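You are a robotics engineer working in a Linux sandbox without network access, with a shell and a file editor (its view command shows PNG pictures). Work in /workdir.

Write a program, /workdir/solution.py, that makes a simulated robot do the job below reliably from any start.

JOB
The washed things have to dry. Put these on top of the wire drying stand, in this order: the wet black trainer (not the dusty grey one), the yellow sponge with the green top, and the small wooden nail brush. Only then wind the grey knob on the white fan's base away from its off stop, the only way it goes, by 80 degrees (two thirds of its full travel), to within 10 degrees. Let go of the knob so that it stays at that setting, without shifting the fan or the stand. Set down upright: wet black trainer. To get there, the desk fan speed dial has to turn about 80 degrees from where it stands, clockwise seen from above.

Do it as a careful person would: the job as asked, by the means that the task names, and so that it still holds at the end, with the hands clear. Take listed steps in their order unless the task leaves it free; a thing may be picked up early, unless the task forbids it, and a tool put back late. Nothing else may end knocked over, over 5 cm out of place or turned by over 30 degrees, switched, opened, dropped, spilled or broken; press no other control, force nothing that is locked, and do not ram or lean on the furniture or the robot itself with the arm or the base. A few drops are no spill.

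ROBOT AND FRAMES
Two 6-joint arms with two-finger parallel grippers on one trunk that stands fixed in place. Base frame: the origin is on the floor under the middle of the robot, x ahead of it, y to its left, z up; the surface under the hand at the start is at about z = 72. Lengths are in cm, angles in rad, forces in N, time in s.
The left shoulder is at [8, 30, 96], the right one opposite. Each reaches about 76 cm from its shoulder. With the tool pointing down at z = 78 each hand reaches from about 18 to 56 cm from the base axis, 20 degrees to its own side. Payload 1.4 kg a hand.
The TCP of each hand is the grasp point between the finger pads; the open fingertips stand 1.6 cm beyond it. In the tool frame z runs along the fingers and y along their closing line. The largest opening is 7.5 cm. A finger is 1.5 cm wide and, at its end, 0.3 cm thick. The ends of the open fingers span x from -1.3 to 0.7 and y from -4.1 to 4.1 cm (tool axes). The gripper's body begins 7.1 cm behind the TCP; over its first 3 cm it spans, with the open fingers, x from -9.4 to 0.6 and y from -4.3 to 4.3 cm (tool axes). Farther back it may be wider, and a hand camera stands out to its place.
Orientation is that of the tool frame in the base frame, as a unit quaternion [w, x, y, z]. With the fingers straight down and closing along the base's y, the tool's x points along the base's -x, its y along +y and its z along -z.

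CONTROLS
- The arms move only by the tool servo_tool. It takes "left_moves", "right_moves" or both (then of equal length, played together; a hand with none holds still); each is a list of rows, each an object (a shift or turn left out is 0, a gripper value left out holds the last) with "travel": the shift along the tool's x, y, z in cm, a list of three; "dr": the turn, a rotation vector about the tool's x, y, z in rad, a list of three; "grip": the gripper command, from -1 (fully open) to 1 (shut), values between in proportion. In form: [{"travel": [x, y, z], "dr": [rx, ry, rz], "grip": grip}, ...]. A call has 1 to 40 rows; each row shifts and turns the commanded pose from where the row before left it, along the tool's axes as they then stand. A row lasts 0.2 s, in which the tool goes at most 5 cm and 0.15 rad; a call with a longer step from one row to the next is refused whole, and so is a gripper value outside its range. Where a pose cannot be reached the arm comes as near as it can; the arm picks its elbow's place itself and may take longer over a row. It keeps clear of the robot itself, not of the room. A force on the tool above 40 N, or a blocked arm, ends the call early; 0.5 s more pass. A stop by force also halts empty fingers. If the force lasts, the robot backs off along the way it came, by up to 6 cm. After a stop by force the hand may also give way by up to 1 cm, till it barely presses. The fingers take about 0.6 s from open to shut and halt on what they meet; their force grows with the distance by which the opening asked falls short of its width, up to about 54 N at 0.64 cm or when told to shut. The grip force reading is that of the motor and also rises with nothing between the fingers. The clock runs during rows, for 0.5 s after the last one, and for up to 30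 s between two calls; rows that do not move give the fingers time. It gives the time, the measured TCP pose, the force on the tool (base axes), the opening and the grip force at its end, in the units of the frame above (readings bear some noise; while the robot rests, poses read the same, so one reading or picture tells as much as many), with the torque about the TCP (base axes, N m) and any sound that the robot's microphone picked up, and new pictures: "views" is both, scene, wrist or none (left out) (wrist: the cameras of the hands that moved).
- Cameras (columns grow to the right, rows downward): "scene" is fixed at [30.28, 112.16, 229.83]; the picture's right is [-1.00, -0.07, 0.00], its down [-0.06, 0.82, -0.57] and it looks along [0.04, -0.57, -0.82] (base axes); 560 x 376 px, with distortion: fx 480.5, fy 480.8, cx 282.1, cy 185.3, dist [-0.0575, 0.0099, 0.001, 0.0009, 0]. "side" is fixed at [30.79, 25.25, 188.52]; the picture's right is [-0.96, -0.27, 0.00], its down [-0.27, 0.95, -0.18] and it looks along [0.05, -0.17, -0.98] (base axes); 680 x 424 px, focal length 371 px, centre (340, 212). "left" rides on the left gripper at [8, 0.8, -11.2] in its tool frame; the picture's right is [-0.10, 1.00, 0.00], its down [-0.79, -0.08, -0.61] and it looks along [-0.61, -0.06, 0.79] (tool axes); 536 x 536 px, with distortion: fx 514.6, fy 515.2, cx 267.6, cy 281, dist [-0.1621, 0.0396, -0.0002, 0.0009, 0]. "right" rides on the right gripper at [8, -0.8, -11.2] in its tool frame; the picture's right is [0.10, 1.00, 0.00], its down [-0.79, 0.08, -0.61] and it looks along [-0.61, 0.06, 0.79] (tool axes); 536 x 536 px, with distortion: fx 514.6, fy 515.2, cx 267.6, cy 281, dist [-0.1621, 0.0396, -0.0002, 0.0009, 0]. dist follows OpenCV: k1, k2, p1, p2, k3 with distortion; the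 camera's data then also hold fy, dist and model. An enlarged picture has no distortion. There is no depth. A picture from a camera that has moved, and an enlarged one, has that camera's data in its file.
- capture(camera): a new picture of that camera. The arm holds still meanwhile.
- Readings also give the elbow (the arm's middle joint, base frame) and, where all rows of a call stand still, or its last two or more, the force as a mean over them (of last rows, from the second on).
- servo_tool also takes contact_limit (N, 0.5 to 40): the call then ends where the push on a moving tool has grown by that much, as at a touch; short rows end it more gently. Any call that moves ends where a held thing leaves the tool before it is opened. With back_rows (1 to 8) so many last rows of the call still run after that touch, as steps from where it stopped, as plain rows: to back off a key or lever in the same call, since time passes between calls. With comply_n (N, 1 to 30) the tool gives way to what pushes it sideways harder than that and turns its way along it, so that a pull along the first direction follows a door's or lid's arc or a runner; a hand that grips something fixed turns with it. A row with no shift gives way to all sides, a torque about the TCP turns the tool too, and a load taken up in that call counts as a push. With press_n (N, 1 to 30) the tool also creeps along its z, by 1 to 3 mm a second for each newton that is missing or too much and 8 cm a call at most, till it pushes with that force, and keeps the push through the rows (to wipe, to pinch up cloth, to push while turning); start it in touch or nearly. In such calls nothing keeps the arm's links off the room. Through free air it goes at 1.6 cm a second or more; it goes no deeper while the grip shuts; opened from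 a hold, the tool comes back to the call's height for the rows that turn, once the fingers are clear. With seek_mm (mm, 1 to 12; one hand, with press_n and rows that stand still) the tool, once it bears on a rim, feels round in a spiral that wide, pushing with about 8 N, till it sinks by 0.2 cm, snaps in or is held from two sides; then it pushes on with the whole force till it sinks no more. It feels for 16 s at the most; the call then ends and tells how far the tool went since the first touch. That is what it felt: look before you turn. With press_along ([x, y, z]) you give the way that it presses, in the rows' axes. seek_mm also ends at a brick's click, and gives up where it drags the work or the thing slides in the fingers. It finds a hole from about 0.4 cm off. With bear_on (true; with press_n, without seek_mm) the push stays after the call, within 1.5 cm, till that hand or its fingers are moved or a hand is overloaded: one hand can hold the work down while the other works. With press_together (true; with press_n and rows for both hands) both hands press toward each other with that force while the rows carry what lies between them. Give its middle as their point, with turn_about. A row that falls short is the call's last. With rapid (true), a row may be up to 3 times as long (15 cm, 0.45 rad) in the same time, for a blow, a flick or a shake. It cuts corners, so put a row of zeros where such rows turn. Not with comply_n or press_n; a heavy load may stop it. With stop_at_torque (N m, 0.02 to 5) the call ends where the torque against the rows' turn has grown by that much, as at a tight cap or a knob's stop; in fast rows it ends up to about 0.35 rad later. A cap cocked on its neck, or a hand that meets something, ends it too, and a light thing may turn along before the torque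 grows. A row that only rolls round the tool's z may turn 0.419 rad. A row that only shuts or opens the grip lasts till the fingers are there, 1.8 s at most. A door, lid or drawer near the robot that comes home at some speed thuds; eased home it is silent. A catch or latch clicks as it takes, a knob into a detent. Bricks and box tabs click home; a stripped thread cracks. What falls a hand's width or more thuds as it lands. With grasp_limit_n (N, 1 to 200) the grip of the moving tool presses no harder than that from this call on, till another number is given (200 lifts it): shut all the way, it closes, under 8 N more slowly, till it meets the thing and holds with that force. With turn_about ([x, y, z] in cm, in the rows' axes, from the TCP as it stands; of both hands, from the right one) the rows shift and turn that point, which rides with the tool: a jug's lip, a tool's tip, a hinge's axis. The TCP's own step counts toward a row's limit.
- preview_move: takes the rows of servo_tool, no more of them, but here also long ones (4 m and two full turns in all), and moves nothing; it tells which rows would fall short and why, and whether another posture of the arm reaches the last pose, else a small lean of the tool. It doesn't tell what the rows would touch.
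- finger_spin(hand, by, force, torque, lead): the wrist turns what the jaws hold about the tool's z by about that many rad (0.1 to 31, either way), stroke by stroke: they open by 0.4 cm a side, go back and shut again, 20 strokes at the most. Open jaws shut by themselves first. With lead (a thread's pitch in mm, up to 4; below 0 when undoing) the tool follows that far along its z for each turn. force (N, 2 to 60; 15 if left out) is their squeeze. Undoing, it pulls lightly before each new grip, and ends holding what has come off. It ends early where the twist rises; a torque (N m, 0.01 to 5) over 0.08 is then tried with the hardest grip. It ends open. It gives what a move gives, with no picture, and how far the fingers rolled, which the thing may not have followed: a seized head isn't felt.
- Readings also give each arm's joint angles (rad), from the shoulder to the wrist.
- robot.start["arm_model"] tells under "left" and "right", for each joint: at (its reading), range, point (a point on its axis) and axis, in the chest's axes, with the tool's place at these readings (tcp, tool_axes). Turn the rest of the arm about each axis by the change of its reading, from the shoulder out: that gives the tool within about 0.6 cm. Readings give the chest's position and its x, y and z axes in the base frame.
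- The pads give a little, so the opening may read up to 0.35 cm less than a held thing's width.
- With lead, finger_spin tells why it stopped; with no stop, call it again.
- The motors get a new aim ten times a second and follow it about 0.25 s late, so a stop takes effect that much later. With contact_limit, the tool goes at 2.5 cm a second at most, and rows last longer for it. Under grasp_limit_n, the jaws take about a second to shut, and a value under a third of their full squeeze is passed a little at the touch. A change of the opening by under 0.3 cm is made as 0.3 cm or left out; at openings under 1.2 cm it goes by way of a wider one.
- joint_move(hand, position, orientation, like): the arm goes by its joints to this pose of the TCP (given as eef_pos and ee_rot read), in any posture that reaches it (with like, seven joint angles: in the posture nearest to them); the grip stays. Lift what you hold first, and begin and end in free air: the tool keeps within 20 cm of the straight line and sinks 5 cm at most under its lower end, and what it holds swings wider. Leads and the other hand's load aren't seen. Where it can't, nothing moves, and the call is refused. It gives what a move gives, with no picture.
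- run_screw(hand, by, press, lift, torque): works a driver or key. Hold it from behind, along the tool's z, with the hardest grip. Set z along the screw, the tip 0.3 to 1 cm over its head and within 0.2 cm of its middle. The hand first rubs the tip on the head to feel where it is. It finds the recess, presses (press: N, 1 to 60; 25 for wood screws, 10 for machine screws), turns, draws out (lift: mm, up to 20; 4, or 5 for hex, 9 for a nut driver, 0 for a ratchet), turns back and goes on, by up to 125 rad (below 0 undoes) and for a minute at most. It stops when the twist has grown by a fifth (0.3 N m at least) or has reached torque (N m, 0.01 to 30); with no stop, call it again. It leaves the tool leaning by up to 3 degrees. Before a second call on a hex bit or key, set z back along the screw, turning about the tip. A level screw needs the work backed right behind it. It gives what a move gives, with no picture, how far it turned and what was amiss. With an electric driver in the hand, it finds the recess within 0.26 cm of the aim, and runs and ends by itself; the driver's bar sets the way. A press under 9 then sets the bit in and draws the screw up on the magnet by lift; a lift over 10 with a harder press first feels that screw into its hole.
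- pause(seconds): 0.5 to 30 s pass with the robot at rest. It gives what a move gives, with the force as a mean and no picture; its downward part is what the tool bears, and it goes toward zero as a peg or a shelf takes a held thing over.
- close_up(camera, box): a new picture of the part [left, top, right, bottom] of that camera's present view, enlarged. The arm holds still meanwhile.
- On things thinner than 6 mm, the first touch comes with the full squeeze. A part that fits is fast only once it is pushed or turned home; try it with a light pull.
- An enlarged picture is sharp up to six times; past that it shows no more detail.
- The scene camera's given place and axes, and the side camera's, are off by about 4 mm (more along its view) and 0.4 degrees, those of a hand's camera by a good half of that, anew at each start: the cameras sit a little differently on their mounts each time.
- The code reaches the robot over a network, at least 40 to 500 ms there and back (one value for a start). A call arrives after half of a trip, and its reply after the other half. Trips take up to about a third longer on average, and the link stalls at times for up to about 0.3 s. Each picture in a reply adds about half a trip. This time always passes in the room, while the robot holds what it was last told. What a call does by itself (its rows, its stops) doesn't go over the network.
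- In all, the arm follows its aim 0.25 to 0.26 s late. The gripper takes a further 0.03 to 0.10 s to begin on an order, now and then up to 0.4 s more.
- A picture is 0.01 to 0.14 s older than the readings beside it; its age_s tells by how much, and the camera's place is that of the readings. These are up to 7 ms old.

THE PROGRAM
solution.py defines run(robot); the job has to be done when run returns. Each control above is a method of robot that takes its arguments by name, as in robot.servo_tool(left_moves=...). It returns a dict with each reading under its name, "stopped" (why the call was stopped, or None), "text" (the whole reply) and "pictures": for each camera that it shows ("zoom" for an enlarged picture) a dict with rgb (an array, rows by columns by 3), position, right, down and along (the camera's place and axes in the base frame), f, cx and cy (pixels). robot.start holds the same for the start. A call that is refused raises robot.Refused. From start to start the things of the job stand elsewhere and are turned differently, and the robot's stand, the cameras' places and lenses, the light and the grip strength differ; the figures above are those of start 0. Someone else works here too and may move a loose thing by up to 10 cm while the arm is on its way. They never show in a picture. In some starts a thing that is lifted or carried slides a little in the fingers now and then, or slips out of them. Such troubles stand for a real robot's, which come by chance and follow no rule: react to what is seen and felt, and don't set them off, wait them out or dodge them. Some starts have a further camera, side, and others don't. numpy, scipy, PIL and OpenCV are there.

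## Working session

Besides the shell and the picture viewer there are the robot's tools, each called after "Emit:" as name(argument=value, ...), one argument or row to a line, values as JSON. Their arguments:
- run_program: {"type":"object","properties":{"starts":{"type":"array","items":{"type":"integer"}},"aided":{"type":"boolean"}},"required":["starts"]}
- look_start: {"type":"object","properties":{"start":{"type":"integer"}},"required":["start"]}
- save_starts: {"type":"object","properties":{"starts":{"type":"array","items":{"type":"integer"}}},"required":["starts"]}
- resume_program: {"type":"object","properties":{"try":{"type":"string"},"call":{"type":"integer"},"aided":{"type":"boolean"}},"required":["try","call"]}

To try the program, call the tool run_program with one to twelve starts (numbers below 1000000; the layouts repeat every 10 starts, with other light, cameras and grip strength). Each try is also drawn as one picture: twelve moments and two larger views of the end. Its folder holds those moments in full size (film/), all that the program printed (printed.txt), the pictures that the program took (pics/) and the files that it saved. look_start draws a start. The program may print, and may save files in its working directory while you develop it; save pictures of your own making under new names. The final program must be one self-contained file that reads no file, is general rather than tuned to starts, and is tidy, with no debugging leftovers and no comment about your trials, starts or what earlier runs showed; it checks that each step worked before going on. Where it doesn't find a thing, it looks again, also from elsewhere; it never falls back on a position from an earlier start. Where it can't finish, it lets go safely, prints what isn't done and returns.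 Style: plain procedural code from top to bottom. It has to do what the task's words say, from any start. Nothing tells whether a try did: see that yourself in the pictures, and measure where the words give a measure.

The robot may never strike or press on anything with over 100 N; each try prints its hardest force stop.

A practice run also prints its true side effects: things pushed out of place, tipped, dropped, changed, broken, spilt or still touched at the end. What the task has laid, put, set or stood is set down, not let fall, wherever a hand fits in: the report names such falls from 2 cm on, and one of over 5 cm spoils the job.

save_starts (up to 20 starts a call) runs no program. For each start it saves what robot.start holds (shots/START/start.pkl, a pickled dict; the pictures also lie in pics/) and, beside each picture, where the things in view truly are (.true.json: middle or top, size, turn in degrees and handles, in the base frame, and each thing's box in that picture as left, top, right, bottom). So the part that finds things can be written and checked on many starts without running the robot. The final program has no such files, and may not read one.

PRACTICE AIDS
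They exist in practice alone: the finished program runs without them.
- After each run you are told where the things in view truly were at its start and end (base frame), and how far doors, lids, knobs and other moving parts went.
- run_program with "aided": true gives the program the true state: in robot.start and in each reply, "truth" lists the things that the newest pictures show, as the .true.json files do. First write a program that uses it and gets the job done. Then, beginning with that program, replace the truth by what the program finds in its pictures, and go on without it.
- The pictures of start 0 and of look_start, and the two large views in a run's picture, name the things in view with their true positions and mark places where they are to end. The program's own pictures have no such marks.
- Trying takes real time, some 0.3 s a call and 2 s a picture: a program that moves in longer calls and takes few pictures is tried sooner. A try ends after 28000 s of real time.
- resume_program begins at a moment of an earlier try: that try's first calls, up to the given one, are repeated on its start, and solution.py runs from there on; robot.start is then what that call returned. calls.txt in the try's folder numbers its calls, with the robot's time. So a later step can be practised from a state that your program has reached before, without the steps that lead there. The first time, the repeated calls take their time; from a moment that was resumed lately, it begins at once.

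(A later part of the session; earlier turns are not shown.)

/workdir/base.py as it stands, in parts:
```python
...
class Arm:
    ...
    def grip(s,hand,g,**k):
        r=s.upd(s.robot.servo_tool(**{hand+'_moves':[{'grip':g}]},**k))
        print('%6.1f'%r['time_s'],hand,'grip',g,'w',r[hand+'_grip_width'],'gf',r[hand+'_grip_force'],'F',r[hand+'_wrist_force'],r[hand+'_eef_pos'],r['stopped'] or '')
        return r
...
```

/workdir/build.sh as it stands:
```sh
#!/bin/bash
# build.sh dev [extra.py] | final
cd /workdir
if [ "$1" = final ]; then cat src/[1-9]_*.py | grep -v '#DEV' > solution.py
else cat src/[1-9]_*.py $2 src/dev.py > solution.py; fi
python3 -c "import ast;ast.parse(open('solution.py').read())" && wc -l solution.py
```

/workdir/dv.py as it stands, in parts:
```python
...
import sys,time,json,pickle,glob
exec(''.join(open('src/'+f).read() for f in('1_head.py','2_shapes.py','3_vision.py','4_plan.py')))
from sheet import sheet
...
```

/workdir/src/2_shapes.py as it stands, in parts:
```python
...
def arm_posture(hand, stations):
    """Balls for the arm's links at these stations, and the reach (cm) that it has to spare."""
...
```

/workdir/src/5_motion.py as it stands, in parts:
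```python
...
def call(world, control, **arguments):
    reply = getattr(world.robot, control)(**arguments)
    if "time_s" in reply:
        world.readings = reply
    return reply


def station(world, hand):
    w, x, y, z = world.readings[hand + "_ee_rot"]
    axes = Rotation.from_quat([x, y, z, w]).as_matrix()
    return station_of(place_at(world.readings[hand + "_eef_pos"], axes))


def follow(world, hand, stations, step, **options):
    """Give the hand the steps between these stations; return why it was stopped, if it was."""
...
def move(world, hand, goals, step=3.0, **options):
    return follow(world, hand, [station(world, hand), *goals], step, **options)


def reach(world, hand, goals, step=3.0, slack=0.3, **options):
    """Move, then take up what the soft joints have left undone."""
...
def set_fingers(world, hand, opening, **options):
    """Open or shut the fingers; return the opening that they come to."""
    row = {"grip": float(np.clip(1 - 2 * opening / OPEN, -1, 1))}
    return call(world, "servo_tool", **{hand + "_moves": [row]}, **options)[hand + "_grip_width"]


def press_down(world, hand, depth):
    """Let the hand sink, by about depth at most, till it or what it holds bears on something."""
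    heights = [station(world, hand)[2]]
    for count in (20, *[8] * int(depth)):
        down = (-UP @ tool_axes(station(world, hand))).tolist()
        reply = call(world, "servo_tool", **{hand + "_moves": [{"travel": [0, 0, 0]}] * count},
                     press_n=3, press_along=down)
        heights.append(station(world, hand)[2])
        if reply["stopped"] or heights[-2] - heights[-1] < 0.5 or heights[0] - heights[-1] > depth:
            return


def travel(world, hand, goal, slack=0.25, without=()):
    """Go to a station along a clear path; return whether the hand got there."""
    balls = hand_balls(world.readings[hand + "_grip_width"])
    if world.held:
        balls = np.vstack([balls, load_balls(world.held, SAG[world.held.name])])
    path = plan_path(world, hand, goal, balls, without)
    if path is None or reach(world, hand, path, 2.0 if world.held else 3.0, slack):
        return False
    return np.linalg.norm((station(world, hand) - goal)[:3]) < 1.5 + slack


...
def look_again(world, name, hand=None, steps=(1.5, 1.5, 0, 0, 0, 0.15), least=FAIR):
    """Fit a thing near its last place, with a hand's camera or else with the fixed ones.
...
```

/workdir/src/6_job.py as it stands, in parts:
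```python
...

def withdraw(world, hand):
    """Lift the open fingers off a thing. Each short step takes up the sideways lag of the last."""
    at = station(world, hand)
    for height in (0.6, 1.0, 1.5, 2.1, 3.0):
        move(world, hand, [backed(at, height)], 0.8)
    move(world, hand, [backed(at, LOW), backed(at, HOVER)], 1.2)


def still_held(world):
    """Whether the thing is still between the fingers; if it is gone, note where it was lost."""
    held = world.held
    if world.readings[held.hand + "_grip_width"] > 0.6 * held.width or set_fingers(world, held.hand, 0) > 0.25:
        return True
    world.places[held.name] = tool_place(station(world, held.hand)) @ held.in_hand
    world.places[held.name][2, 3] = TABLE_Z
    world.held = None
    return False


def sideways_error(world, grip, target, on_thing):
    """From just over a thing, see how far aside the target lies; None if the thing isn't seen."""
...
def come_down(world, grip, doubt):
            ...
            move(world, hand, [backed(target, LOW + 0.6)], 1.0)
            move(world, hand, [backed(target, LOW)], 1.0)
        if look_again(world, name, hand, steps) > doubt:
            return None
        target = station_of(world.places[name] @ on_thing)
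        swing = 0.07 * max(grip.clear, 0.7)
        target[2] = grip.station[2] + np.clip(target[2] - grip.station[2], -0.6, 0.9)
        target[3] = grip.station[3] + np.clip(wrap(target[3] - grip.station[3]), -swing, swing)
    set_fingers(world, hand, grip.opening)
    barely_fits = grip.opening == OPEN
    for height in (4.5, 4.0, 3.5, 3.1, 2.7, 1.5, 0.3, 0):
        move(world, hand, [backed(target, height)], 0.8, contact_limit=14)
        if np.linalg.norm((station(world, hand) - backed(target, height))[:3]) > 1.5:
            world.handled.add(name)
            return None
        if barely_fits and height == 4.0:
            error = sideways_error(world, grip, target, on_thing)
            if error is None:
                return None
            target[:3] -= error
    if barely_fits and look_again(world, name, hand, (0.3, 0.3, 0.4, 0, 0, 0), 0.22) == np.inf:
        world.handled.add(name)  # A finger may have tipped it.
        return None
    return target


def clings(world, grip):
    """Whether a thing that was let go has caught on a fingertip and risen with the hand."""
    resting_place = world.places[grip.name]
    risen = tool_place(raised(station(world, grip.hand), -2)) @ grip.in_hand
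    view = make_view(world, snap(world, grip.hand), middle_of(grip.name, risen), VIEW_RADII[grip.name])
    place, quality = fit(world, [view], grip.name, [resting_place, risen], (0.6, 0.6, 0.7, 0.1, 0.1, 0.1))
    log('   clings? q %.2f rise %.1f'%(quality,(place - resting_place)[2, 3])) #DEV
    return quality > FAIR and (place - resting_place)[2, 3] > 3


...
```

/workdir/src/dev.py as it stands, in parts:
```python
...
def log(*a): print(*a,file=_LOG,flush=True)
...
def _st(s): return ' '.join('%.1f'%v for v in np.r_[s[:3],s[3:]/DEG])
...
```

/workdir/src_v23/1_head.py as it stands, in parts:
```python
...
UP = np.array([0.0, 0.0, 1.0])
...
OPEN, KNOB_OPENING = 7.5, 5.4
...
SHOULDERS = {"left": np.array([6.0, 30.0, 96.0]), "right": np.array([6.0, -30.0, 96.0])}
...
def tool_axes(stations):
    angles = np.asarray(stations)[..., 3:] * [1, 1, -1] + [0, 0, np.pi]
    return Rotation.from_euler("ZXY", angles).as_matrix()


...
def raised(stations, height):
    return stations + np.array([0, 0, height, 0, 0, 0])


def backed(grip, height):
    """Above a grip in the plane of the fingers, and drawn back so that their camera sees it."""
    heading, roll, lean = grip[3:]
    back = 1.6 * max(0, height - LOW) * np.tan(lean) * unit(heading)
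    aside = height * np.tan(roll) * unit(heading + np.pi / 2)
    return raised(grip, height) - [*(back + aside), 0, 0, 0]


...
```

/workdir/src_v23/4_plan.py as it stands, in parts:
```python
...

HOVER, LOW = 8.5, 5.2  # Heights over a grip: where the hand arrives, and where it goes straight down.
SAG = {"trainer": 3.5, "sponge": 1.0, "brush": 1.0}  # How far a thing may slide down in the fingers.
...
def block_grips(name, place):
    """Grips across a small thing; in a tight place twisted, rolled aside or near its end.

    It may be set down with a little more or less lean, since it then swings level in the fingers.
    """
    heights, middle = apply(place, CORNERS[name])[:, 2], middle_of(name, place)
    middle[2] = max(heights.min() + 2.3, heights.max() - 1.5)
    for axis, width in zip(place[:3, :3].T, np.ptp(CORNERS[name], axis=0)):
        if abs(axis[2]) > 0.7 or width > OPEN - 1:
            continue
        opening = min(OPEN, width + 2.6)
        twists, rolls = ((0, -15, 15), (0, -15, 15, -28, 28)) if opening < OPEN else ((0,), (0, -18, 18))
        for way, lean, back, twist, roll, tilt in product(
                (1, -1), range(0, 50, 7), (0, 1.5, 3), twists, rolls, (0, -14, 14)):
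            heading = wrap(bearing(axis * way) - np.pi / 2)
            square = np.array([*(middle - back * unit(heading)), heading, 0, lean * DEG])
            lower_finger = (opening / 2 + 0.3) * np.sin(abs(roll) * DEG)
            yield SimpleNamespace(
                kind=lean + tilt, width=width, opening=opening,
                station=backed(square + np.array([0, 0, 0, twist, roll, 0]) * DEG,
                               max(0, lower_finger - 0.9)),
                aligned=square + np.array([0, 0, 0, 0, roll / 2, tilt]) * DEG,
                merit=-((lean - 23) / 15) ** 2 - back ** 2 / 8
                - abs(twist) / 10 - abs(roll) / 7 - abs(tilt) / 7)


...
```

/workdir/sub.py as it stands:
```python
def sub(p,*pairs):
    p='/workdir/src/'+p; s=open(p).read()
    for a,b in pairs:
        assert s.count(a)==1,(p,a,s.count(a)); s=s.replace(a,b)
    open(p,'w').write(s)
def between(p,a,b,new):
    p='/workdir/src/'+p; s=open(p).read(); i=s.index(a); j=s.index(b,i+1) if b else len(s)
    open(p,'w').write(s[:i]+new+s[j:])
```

```bash
cd /workdir && grep -B6 -A6 STOP runs/031_start106/log.txt | cut -c1-190| sed 's/  */ /g'; echo; grep -B8 -A6 STOP runs/031_start107/log.txt | cut -c1-190| sed 's/  */ /g'; grep -c . /dev/null; grep -h "STOP" runs/02[0-5]*/log.txt | grep -v "left the" | cut -c1-150 | sed 's/  */ /g' | head -30
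```

```text
 188.5 l n1 28.2 12.7 78.1 -105.5 15.0 21.1 w 6.15 F [-1 0 2] 
 189.3 l n1 28.2 12.7 77.6 -105.4 14.7 21.1 w 6.15 F [-1 0 2] 
 190.1 l n1 28.4 12.6 77.1 -106.0 15.3 20.9 w 6.15 F [-1 0 2] 
 190.9 l n1 28.3 12.7 76.8 -106.0 15.1 20.8 w 6.15 F [-2 -1 3] 
 192.0 l n2 28.5 12.9 75.2 -105.7 14.5 20.7 w 6.15 F [-3 0 1] 
 193.0 l n2 28.9 12.7 74.6 -105.6 14.5 20.7 w 6.15 F [-5 4 8] 
 194.2 l n1 29.0 12.7 74.6 -105.3 14.1 20.6 w 6.15 F [ 0 -1 1] STOP stopped in row 1 (left hand): the force on the tool changed by as much as w 
 truth nail brush [29.4, 13.4, 73.7] -105.0 0 
 196.2 l n1 grip 1.00 29.1 12.6 74.7 -105.7 14.8 21.0 w 3.73 F [-1 0 0] 
 197.0 l n1 grip 1.00 29.1 12.6 74.7 -105.7 14.8 21.0 w 3.73 F [-1 0 0] 
 truth nail brush [28.2, 14.0, 78.1] -105.0 0 
 198.6 l n5 27.9 13.2 79.1 -105.8 14.6 21.0 w 3.73 F [ 2 0 -2] 
 path 30.7 3.0 93.2 -61.5 12.5 21.0 > 40.3 -1.7 92.7 -31.1 9.6 21.0 > 43.3 -3.0 91.8 -21.9 7.5 21.0

 138.5 r n2 60.2 -1.8 92.0 34.7 -0.4 42.4 w 5.02 F [-2 -1 0] 
 fit stand #15 q 0.81 up [0. 0.] moved 0.5 err [ 0.1 0.3 0. -0.6] tilt 0
 truth sponge [61.1, -1.6, 86.4] 
 143.8 r n20 PRESS 60.7 -1.4 87.9 34.8 -0.5 44.0 w 5.05 F [0 1 3] 
 truth sponge [61.3, -1.5, 86.4] 
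 146.0 r n8 PRESS 60.9 -1.4 87.8 34.9 -0.6 44.7 w 5.05 F [1 0 5] 
 truth sponge [61.6, -1.4, 86.4] 
 147.5 r n1 grip -1.00 61.0 -1.4 87.9 34.7 -0.7 45.1 w 7.49 F [3 2 0] 
 148.5 r n1 60.6 -1.6 86.3 34.8 -0.9 44.8 w 7.49 F [-4 -2 -1] STOP stopped in row 1 (right hand): the force on the tool passed its limit at 40 
 150.0 r n4 61.1 -1.4 89.0 34.8 -0.9 45.3 w 7.49 F [ 2 1 -1] 
 150.8 r n1 60.9 -1.4 89.0 34.6 -0.7 44.8 w 7.49 F [ 4 2 -1] 
 151.8 r n2 61.0 -1.4 89.9 34.6 -0.7 44.8 w 7.49 F [-3 -1 -3] 
 152.8 r n2 60.9 -1.3 90.5 34.7 -0.7 44.7 w 7.49 F [-2 0 -2] 
 155.3 r n9 56.5 -4.1 96.7 34.9 -0.4 45.1 w 7.49 F [11 5 1] 
 clings? q 0.55 rise -0.3
0
 167.4 l n1 30.5 10.6 75.0 -119.7 28.0 28.8 w 6.16 F [1 1 1] STOP stopped in row 1 (left hand): the force on the tool changed by as much as w 
 167.5 l n1 29.8 7.2 74.9 -118.5 28.0 35.4 w 6.19 F [0 1 0] STOP stopped in row 1 (left hand): the force on the tool changed by as much as w 
 238.1 l n2 29.1 12.3 74.6 -106.8 14.6 27.8 w 6.16 F [ 0 -1 1] STOP stopped in row 2 (left hand): the force on the tool passed its limit at 40 
 239.4 l n1 29.0 12.2 74.6 -106.3 14.2 28.2 w 6.16 F [0 0 1] STOP stopped in row 1 (left hand): the force on the tool changed by as much as w 
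 173.9 l n1 31.9 12.2 74.4 -120.3 14.0 21.3 w 6.16 F [0 0 0] STOP stopped in row 1 (left hand): the force on the tool changed by as much as w 
 273.8 r n1 56.1 -32.9 77.7 -25.0 -0.6 67.1 w 5.28 F [1 2 0] STOP stopped in row 1 (right hand): the force on the tool passed its limit at 40 
```

```bash
cd /workdir && for d in runs/031*; do grep -v -E "truth|fit|path" $d/log.txt | awk -v d=${d#runs/} '/PRESS/{if(!p){printf "%s %s %s:",d,$2,prev}; p=1; printf " P%s(%s)",$7,$NF=="" ? "" : $(NF); n=0; next} p&&/grip/{printf " open %s",$8; next} p{printf " %s",$6; if(++n==6){p=0; print ""}} {prev=$6}'; done | head -32; grep -n "148.5\|147.5\|146.0" runs/031_start107/calls.txt
```

```text
031_start100 l 97.9: P91.1(0]) P91.1(3]) open 91.5 91.7 93.1 93.1 93.2 94.8 100.1
031_start100 r 92.1: P88.0(4]) P87.8(4]) open 87.5 87.0 88.0 88.3 89.8 90.4 96.7
031_start100 l 92.0: P86.5(4]) P86.5(5]) open 86.1 86.1 86.5 86.9 88.3 89.2 95.0
031_start101 l 97.8: P93.0(2]) P92.8(3]) open 92.8 93.0 93.9 94.4 95.5 96.0 100.4
031_start101 r 92.0: P87.7(5]) P87.6(6]) open 88.0 87.5 88.3 89.3 89.9 90.8 96.4
031_start101 l 91.8: P88.2(5]) P88.2(5]) open 87.6 87.7 87.8 88.5 90.0 90.5 96.8
031_start102 l 98.2: P92.2(-1]) P92.0(3]) open 92.3 92.4 93.2 94.0 94.1 95.5 101.2
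031_start102 r 92.0: P87.2(3]) P86.9(4]) open 86.8 86.8 86.6 86.9 88.3 89.6 95.9
031_start102 r 92.0: P86.7(4]) P86.7(6]) open 86.4 86.5 86.8 87.9 88.0 89.2 95.1
031_start103 l 98.2: P92.0(0]) P92.0(2]) open 92.3 92.5 93.5 94.3 95.0 95.3 99.8
031_start103 r 92.1: P87.3(4]) P87.2(5]) open 87.5 87.2 87.9 88.5 89.3 90.2 96.1
031_start103 r 92.3: P87.9(4]) P87.2(3]) P86.6(5]) P86.5(4]) open 86.6 86.6 86.4 86.5 88.1 89.5 95.6
031_start104 l 97.8: P91.8(0]) P91.5(2]) open 91.5 91.8 92.4 93.7 93.8 94.7 99.5
031_start104 r 94.1: P89.9(5]) P89.7(5]) open 88.9 89.1 90.3 90.4 90.4 92.6 96.5
031_start104 r 92.0: P86.7(4]) P86.6(5]) open 86.5 86.6 87.3 87.4 88.4 89.4 95.7
031_start105 l 97.5: P91.1(-2]) P91.1(2]) open 91.0 91.3 91.8 92.6 93.1 94.2 100.1
031_start105 r 91.7: P87.4(3]) P87.2(6]) open 87.5 87.1 87.4 88.4 89.9 90.3 95.6
031_start105 r 91.5: P87.5(2]) P86.6(3]) P86.5(5]) open 86.0 86.0 86.2 86.7 87.5 89.2 94.6
031_start106 l 98.0: P92.2(0]) P91.5(3]) P91.5(4]) open 91.5 91.6 92.1 93.3 93.3 94.5 99.8
031_start106 r 92.3: P87.2(2]) P86.8(4]) open 86.0 85.9 86.0 87.0 88.2 88.7 95.2
031_start106 l 92.3: P87.7(4]) P87.7(6]) open 87.8 87.5 88.5 89.0 89.6 91.0 95.7
031_start107 l 97.3: P91.8(-1]) P91.8(1]) open 92.2 92.5 93.1 94.9 94.7 95.2 99.5
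031_start107 r 92.0: P87.9(3]) P87.8(5]) open 87.9 86.3 89.0 89.0 89.9 90.5 96.7
031_start107 l 92.2: P88.3(5]) P88.3(5]) open 88.4 88.0 88.5 89.6 90.2 91.2 97.4
031_start108 l 98.2: P91.6(-2]) P90.8(2]) P90.8(3]) open 90.8 91.0 91.6 92.0 92.9 93.7 99.9
031_start108 r 91.9: P87.5(4]) P87.5(6]) open 86.9 86.9 87.4 88.1 88.5 90.2 95.3
031_start108 l 92.5: P86.6(2]) P86.3(5]) open 86.3 86.3 86.5 87.6 88.7 89.1 94.8
031_start99 l 97.9: P92.0(2]) P92.0(3]) open 92.3 92.5 93.5 93.8 95.1 95.1 100.0
031_start99 r 92.1: P86.8(3]) P86.6(6]) open 86.7 86.8 87.2 87.6 88.2 89.7 95.4
031_start99 r 92.6: P86.8(3]) P86.5(5]) open 86.6 86.6 86.6 87.7 88.6 89.6 95.3
68:68 146.0 s servo_tool
69:69 147.5 s servo_tool
70:70 148.5 s servo_tool
```

```bash
cd /workdir && cat > x_t.py <<'E'
def run(robot):
    world = SimpleNamespace(robot=robot, readings=robot.start, places={}, held=None, handled=set(), failed={hand: [] for hand in SHOULDERS})
    hand='right'
    def show(t): print(t,_st(station(world,hand)),np.round(world.readings['right_joint angles'],3),world.readings['right_wrist_force'],world.readings['stopped'])
    show('start'); print(robot.start['text'][:200])
    print(arm_posture(hand,station(world,hand)[None])[1])
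    call(world,'servo_tool',right_moves=[{'travel':[0,0,0]}]*2); show('still')
    set_fingers(world,hand,7.5); show('open')
    call(world,'servo_tool',right_moves=[{'travel':[0,0,0]}]*2); show('still')
    at=station(world,hand)
    for h in (.3,.3,.6,.6,.6,.6): follow(world,hand,[at,raised(at,h)],.8); show('up %.1f'%h)
E
./build.sh dev x_t.py
```

```text
1400 solution.py
```

Emit:
resume_program(
  try="031_start107",
  call=68,
  aided=true,
)

```text
start 107: the program ran to its end; ended at 155 s after 9 calls; force stops 1, the hardest at 40 N; side effects: none; picture: runs/035_start107/film.png
truly, at the start (base frame, cm): wet trainer middle [43.2, 36.4, 77.5], turned 170.0 degrees; wire drying stand top [58.0, 5.5, 84.8], turned 83.0 degrees; sponge middle [44.2, -23.5, 73.6]; nail brush middle [36.4, 16.0, 73.7], turned 152.0 degrees; desk fan speed dial middle [66.3, -28.2, 76.7], turned to 0.0 degrees (shut 0.0, open 120.0); desk fan vanes middle [68.5, -30.0, 98.5], turned to -0.6 degrees (shut 0.0, open 180.0); wire drying stand middle [58.0, 5.5, 78.4], turned 83.0 degrees; desk fan middle [71.7, -32.6, 91.9], turned -129.0 degrees
truly, at the end (base frame, cm): wet trainer middle [56.8, 15.3, 90.3], turned 160.0 degrees; wire drying stand top [58.0, 5.5, 84.8], turned 83.0 degrees; sponge middle [61.6, -1.4, 86.4]; nail brush middle [36.4, 16.0, 73.7], turned 152.0 degrees; desk fan speed dial middle [66.3, -28.2, 76.7], turned to 0.0 degrees (shut 0.0, open 120.0); wire drying stand middle [58.0, 5.5, 78.4], turned 83.0 degrees; desk fan vanes middle [68.5, -30.0, 98.5], turned to -0.6 degrees (shut 0.0, open 180.0); desk fan middle [71.7, -32.6, 91.9], turned -129.0 degrees
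truly, parts that move: desk fan speed dial turns from 0 (shut) to 120 (open) degrees: 0 at the start, 0 to 0 on the way, 0 at the end; desk fan vanes turns from 0 (shut) to 180 (open) degrees: -0.6 at the start, -0.6 to -0.6 on the way, -0.6 at the end
start 60.9 -1.3 87.8 34.9 -0.6 44.7 [ 0.464  0.937  0.     1.019  0.41   1.477 -0.11 ] [0.7, -0.1, 4.5] None
time_s: 146.0
left_eef_pos: [21.11, 33.11, 100.0]
left_ee_rot: [0.142, -0.087, 0.986, 0.011]
left_wrist_force: [0.3, -0.7, 1.4]
left_mean force: [0.57, -0.36, 0.36]
left_torque: [0.01, -0.04, 0.01]
le
[3.8018644]
still 60.9 -1.3 87.8 34.9 -0.6 44.7 [ 0.464  0.937  0.     1.021  0.41   1.477 -0.11 ] [0.4, -0.5, 5.0] None
open 61.0 -1.3 87.9 34.7 -0.7 45.1 [ 0.464  0.934  0.     1.023  0.403  1.478 -0.11 ] [3.7, 1.7, 1.1] None
still 61.0 -1.3 87.9 34.7 -0.7 45.1 [ 0.464  0.934  0.     1.023  0.403  1.478 -0.11 ] [2.9, 1.5, 1.8] None
up 0.3 60.6 -1.6 86.2 34.8 -0.9 44.8 [ 0.464  0.93   0.     1.096  0.337  1.482 -0.112] [-0.6, 0.0, 0.8] stopped in row 1 (right hand): the force on the tool passed its limit at 40 N (the readings are from after the stop); the commanded pose is now the measured one
up 0.3 60.6 -1.6 86.3 34.8 -0.9 44.8 [ 0.464  0.929  0.     1.096  0.339  1.482 -0.112] [0.2, -0.5, -0.9] None
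up 0.6 60.4 -1.6 86.5 34.7 -0.8 44.3 [ 0.464  0.929  0.     1.086  0.358  1.482 -0.112] [5.2, 2.8, -1.2] None
up 0.6 60.4 -1.6 86.7 34.7 -0.7 44.0 [ 0.464  0.929  0.     1.072  0.379  1.482 -0.112] [0.2, 0.0, -2.5] None
up 0.6 60.4 -1.6 87.1 34.7 -0.7 43.7 [ 0.464  0.929  0.     1.052  0.401  1.482 -0.112] [-1.2, 0.1, -2.4] None
up 0.6 60.5 -1.7 87.8 34.7 -0.7 43.8 [ 0.463  0.923  0.     1.035  0.422  1.48  -0.112] [-0.5, -1.2, -2.1] None
```

```bash
cd /workdir && cat > x_t.py <<'E'
def run(robot):
    world = SimpleNamespace(robot=robot, readings=robot.start, places={}, held=None, handled=set(), failed={hand: [] for hand in SHOULDERS})
    hand='right'
    def show(t): print(t,_st(station(world,hand)),np.round(world.readings['right_joint angles'],3),world.readings['right_wrist_force'],world.readings['stopped'])
    print(robot.start['text'][-330:])
    set_fingers(world,hand,7.5); show('open')
    at=station(world,hand)
    for h in (1.6,.6,.6,.6,.6): follow(world,hand,[at,raised(at,h)],2); show('up %.1f'%h)
E
./build.sh dev x_t.py
```

```text
1397 solution.py
```

Emit:
resume_program(
  try="031_start107",
  call=68,
  aided=true,
)

```text
start 107: the program ran to its end; ended at 152 s after 6 calls; force stops 0; side effects: none; picture: runs/036_start107/film.png
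truly, at the start (base frame, cm): wet trainer middle [43.2, 36.4, 77.5], turned 170.0 degrees; wire drying stand top [58.0, 5.5, 84.8], turned 83.0 degrees; sponge middle [44.2, -23.5, 73.6]; nail brush middle [36.4, 16.0, 73.7], turned 152.0 degrees; desk fan speed dial middle [66.3, -28.2, 76.7], turned to 0.0 degrees (shut 0.0, open 120.0); desk fan vanes middle [68.5, -30.0, 98.5], turned to -0.6 degrees (shut 0.0, open 180.0); wire drying stand middle [58.0, 5.5, 78.4], turned 83.0 degrees; desk fan middle [71.7, -32.6, 91.9], turned -129.0 degrees
truly, at the end (base frame, cm): wet trainer middle [56.8, 15.3, 90.3], turned 160.0 degrees; wire drying stand top [58.0, 5.5, 84.8], turned 83.0 degrees; sponge middle [61.6, -1.4, 86.4]; nail brush middle [36.4, 16.0, 73.7], turned 152.0 degrees; desk fan speed dial middle [66.3, -28.2, 76.7], turned to 0.0 degrees (shut 0.0, open 120.0); wire drying stand middle [58.0, 5.5, 78.4], turned 83.0 degrees; desk fan vanes middle [68.5, -30.0, 98.5], turned to -0.6 degrees (shut 0.0, open 180.0); desk fan middle [71.7, -32.6, 91.9], turned -129.0 degrees
truly, parts that move: desk fan speed dial turns from 0 (shut) to 120 (open) degrees: 0 at the start, 0 to 0 on the way, 0 at the end; desk fan vanes turns from 0 (shut) to 180 (open) degrees: -0.6 at the start, -0.6 to -0.6 on the way, -0.6 at the end
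.02, -0.02]
right_grip_width: 5.05
right_grip_force: 4.7
right_joint angles: [0.464, 0.937, 0.0, 1.019, 0.41, 1.477, -0.11]
right_elbow: [26.8, -19.61, 111.6]
right joints allow a turn about the tool's z of: [2.094, -1.92]
chest position: [-0.01, -0.0, 95.99]
chest axes: [[1.0, 0.0, 0.0001], [0.0, 1.0, 0.0], [-0.0001, 0.0, 1.0]]
open 61.0 -1.4 87.9 34.7 -0.7 45.1 [ 0.464  0.934  0.     1.023  0.403  1.478 -0.11 ] [3.4, 1.3, 1.5] None
up 1.6 60.2 -1.5 86.3 34.8 -0.5 44.7 [ 0.466  0.916  0.     1.115  0.335  1.478 -0.106] [-4.2, -1.4, -1.0] None
up 0.6 60.1 -1.6 86.5 34.7 -0.5 44.4 [ 0.466  0.915  0.     1.112  0.344  1.478 -0.106] [-0.4, -1.1, -3.8] None
up 0.6 59.9 -1.7 86.7 34.7 -0.3 43.6 [ 0.464  0.911  0.     1.1    0.374  1.478 -0.106] [0.9, 0.8, -2.6] None
up 0.6 59.8 -1.7 87.3 34.9 -0.3 43.5 [ 0.466  0.904  0.     1.089  0.396  1.478 -0.106] [-5.1, -3.1, -2.6] None
up 0.6 59.9 -1.7 87.9 34.9 -0.3 43.5 [ 0.466  0.901  0.     1.07   0.417  1.478 -0.106] [-0.7, -0.1, -2.0] None
```

```bash
cd /workdir && sed -n 62,70p runs/031_start107/calls.txt; cat > x_t.py <<'E'
def run(robot):
    world = SimpleNamespace(robot=robot, readings=robot.start, places={}, held=None, handled=set(), failed={hand: [] for hand in SHOULDERS})
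    hand='right'
    call(world,'pause',seconds=.5)
    def show(t): r=world.readings; print('%-9s'%t,_st(station(world,hand)),np.round(r['right_joint angles'],3)[[1,3,4]],r['right_wrist_force'],(r['stopped'] or '')[30:70])
    top=station(world,hand); show('start')
    def press(n,**o):
        down = (-UP @ tool_axes(station(world, hand))).tolist()
        r=call(world, "servo_tool", right_moves=[{"travel": [0, 0, 0]}] * n, press_n=3, press_along=down,**o); show('press%d'%n)
        print('    ',[l for l in r['text'].split('\n') if not l.startswith(('left','right','chest','time'))])
    def ups(*hs,**o):
        at=station(world,hand)
        for h in hs: follow(world,hand,[at,raised(at,h)],2,**o); show('up %.1f'%h)
    press(20); ups(.3,.6,.6,.6,.6); reach(world,hand,[raised(top,1.5),top]); show('top')
    press(20,bear_on=True); ups(.3,.6,.6,.6,.6); reach(world,hand,[raised(top,1.5),top]); show('top')
    press(20); press(8); ups(.3,contact_limit=.5); ups(.6,.6,.6,.6)
E
./build.sh dev x_t.py
```

```text
62 131.9 s servo_tool
63 137.4 s servo_tool
64 138.5 s servo_tool
65 138.6 s close_up
66 138.7 s close_up
67 143.8 s servo_tool
68 146.0 s servo_tool
69 147.5 s servo_tool
70 148.5 s servo_tool
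1405 solution.py
```

Emit:
resume_program(
  try="031_start107",
  call=66,
  aided=true,
)

```text
start 107: the program ran to its end; ended at 174 s after 26 calls; force stops 0; side effects: sponge is still touched; picture: runs/037_start107/film.png
truly, at the start (base frame, cm): wet trainer middle [43.2, 36.4, 77.5], turned 170.0 degrees; wire drying stand top [58.0, 5.5, 84.8], turned 83.0 degrees; sponge middle [44.2, -23.5, 73.6]; nail brush middle [36.4, 16.0, 73.7], turned 152.0 degrees; desk fan speed dial middle [66.3, -28.2, 76.7], turned to 0.0 degrees (shut 0.0, open 120.0); desk fan vanes middle [68.5, -30.0, 98.5], turned to -0.6 degrees (shut 0.0, open 180.0); wire drying stand middle [58.0, 5.5, 78.4], turned 83.0 degrees; desk fan middle [71.7, -32.6, 91.9], turned -129.0 degrees
truly, at the end (base frame, cm): wet trainer middle [56.8, 15.3, 90.3], turned 160.0 degrees; wire drying stand top [58.0, 5.5, 84.8], turned 83.0 degrees; sponge middle [61.1, -1.5, 87.0]; nail brush middle [36.4, 16.0, 73.7], turned 152.0 degrees; desk fan speed dial middle [66.3, -28.2, 76.7], turned to 0.0 degrees (shut 0.0, open 120.0); wire drying stand middle [58.0, 5.5, 78.4], turned 83.0 degrees; desk fan vanes middle [68.5, -30.0, 98.5], turned to -0.6 degrees (shut 0.0, open 180.0); desk fan middle [71.7, -32.6, 91.9], turned -129.0 degrees
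truly, parts that move: desk fan speed dial turns from 0 (shut) to 120 (open) degrees: 0 at the start, 0 to 0 on the way, 0 at the end; desk fan vanes turns from 0 (shut) to 180 (open) degrees: -0.6 at the start, -0.6 to -0.6 on the way, -0.6 at the end
start     60.2 -1.8 92.0 34.8 -0.4 42.4 [0.923 0.857 0.628] [-4.1, -1.6, 0.0] 
press20   60.6 -1.5 88.0 34.8 -0.5 43.8 [0.934 1.007 0.44 ] [-1.4, -1.3, 3.3] 
     []
up 0.3    60.7 -1.4 88.0 35.1 -0.6 44.2 [0.934 1.012 0.429] [2.6, 0.3, 3.6] 
up 0.6    60.6 -1.4 88.1 35.0 -0.6 43.8 [0.934 1.005 0.443] [-3.5, -2.0, 0.8] 
up 0.6    60.5 -1.5 88.2 35.0 -0.5 43.6 [0.934 0.998 0.456] [-3.5, -2.1, -0.6] 
up 0.6    60.2 -1.7 88.4 35.1 -0.2 42.1 [0.935 0.97  0.504] [-11.2, -4.7, -0.6] 
up 0.6    60.1 -1.7 88.7 35.2 -0.1 41.8 [0.935 0.96  0.522] [-6.2, -3.1, -1.7] 
top       60.2 -1.8 91.5 34.8 -0.6 42.1 [0.923 0.874 0.613] [7.2, 2.7, -0.4] 
press20   60.8 -1.4 88.1 34.7 -1.0 44.9 [0.923 1.033 0.405] [4.8, 2.1, 3.1] 
     []
up 0.3    60.9 -1.4 88.0 34.6 -1.0 45.3 [0.923 1.042 0.389] [-2.8, -1.2, 2.9] 
up 0.6    60.9 -1.4 88.1 34.7 -1.0 45.2 [0.922 1.04  0.393] [-1.6, -0.4, -0.7] 
up 0.6    60.8 -1.5 88.3 34.7 -1.0 44.7 [0.923 1.026 0.417] [-3.2, -1.3, -1.2] 
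up 0.6    60.5 -1.6 88.4 34.8 -0.8 43.8 [0.922 1.012 0.447] [-3.8, -1.5, -1.4] 
up 0.6    60.5 -1.6 88.8 34.7 -0.7 43.5 [0.922 0.995 0.469] [-3.3, -1.6, -2.5] 
top       60.2 -1.7 92.3 34.8 -0.5 42.5 [0.92  0.85  0.635] [-1.2, -0.7, -0.8] 
press20   60.6 -1.5 88.1 34.7 -0.7 44.0 [0.93  1.014 0.433] [4.9, 2.7, 3.2] 
     []
press8    60.9 -1.3 87.8 34.8 -0.8 45.0 [0.93  1.033 0.396] [-1.0, -0.5, 4.9] 
     []
up 0.3    61.1 -1.3 88.2 34.7 -1.0 45.6 [0.93  1.025 0.394] [-0.6, 0.7, 0.8]  the force on the tool changed by as muc
up 0.6    61.1 -1.4 88.4 34.7 -1.0 45.2 [0.929 1.016 0.41 ] [5.5, 2.6, -0.2] 
up 0.6    60.9 -1.4 88.6 34.8 -0.9 44.8 [0.929 1.004 0.431] [6.4, 2.8, -0.5] 
up 0.6    60.7 -1.5 88.5 34.7 -0.8 44.1 [0.929 1.    0.447] [1.0, -0.2, -1.9] 
up 0.6    60.7 -1.5 89.0 34.7 -0.7 43.9 [0.929 0.981 0.469] [-1.8, -1.9, -2.4]
```

```bash
cd /workdir && cp -r src src_v31 && python3 - <<'E'
from sub import *
between('5_motion.py','def press_down','def travel','''def press_down(world, hand, depth):
    """Let the hand sink, by about depth at most, till it or what it holds bears on something.

    Then ease the push off, or the soft arm would spring forward when the fingers open.
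    """
    heights = [station(world, hand)[2]]
    for count in (20, *[8] * int(depth)):
        down = (-UP @ tool_axes(station(world, hand))).tolist()
        reply = call(world, "servo_tool", **{hand + "_moves": [{"travel": [0, 0, 0]}] * count},
                     press_n=3, press_along=down)
        heights.append(station(world, hand)[2])
        if reply["stopped"] or heights[-2] - heights[-1] < 0.5 or heights[0] - heights[-1] > depth:
            break
    for _ in range(6):
        if station(world, hand)[2] < heights[-1] + 0.2:
            move(world, hand, [raised(station(world, hand), 0.5)])


''')
between('6_job.py','def withdraw','def still_held','''def withdraw(world, hand):
    at = station(world, hand)
    move(world, hand, [backed(at, LOW), backed(at, HOVER)], 0.8)


''')
between('6_job.py','    set_fingers(world, hand, grip.opening)\n    barely_fits','def clings','''    set_fingers(world, hand, grip.opening)
    barely_fits, across = grip.opening == OPEN, tool_axes(target)[:, 1]
    for _ in range(5):
        # Coming down the same way each time, the joints lag the same, so the correction holds.
        move(world, hand, [backed(target, height) for height in (OVER + 2.8, LOW, OVER)], 1.0)
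        error = sideways_error(world, grip, target, on_thing) if barely_fits else 0
        if error is None:
            return None
        target[:3] -= error
        aside = (station(world, hand) - backed(target, OVER))[:3] @ across
        log('   aside %.2f'%aside) #DEV
        if abs(aside) < (0.15 if barely_fits else 0.4):
            break
    follow(world, hand, [backed(target, OVER), target], 0.8, contact_limit=14)
    if np.linalg.norm((station(world, hand) - target)[:3]) > 1.5 or (
            barely_fits and look_again(world, name, hand, (0.3, 0.3, 0.4, 0, 0, 0), 0.22) == np.inf):
        world.handled.add(name)  # A finger may have tipped it.
        return None
    return target


''')
sub('4_plan.py',("HOVER, LOW = 8.5, 5.2  # Heights over a grip: where the hand arrives, and where it goes straight down.",
"# Heights over a grip: where the hand arrives, turns straight down and is lined up.\nHOVER, LOW, OVER = 8.5, 5.2, 3.8"),("lower_finger - 0.9","lower_finger - 0.65"))
E
./build.sh dev
```

```text
1396 solution.py
```

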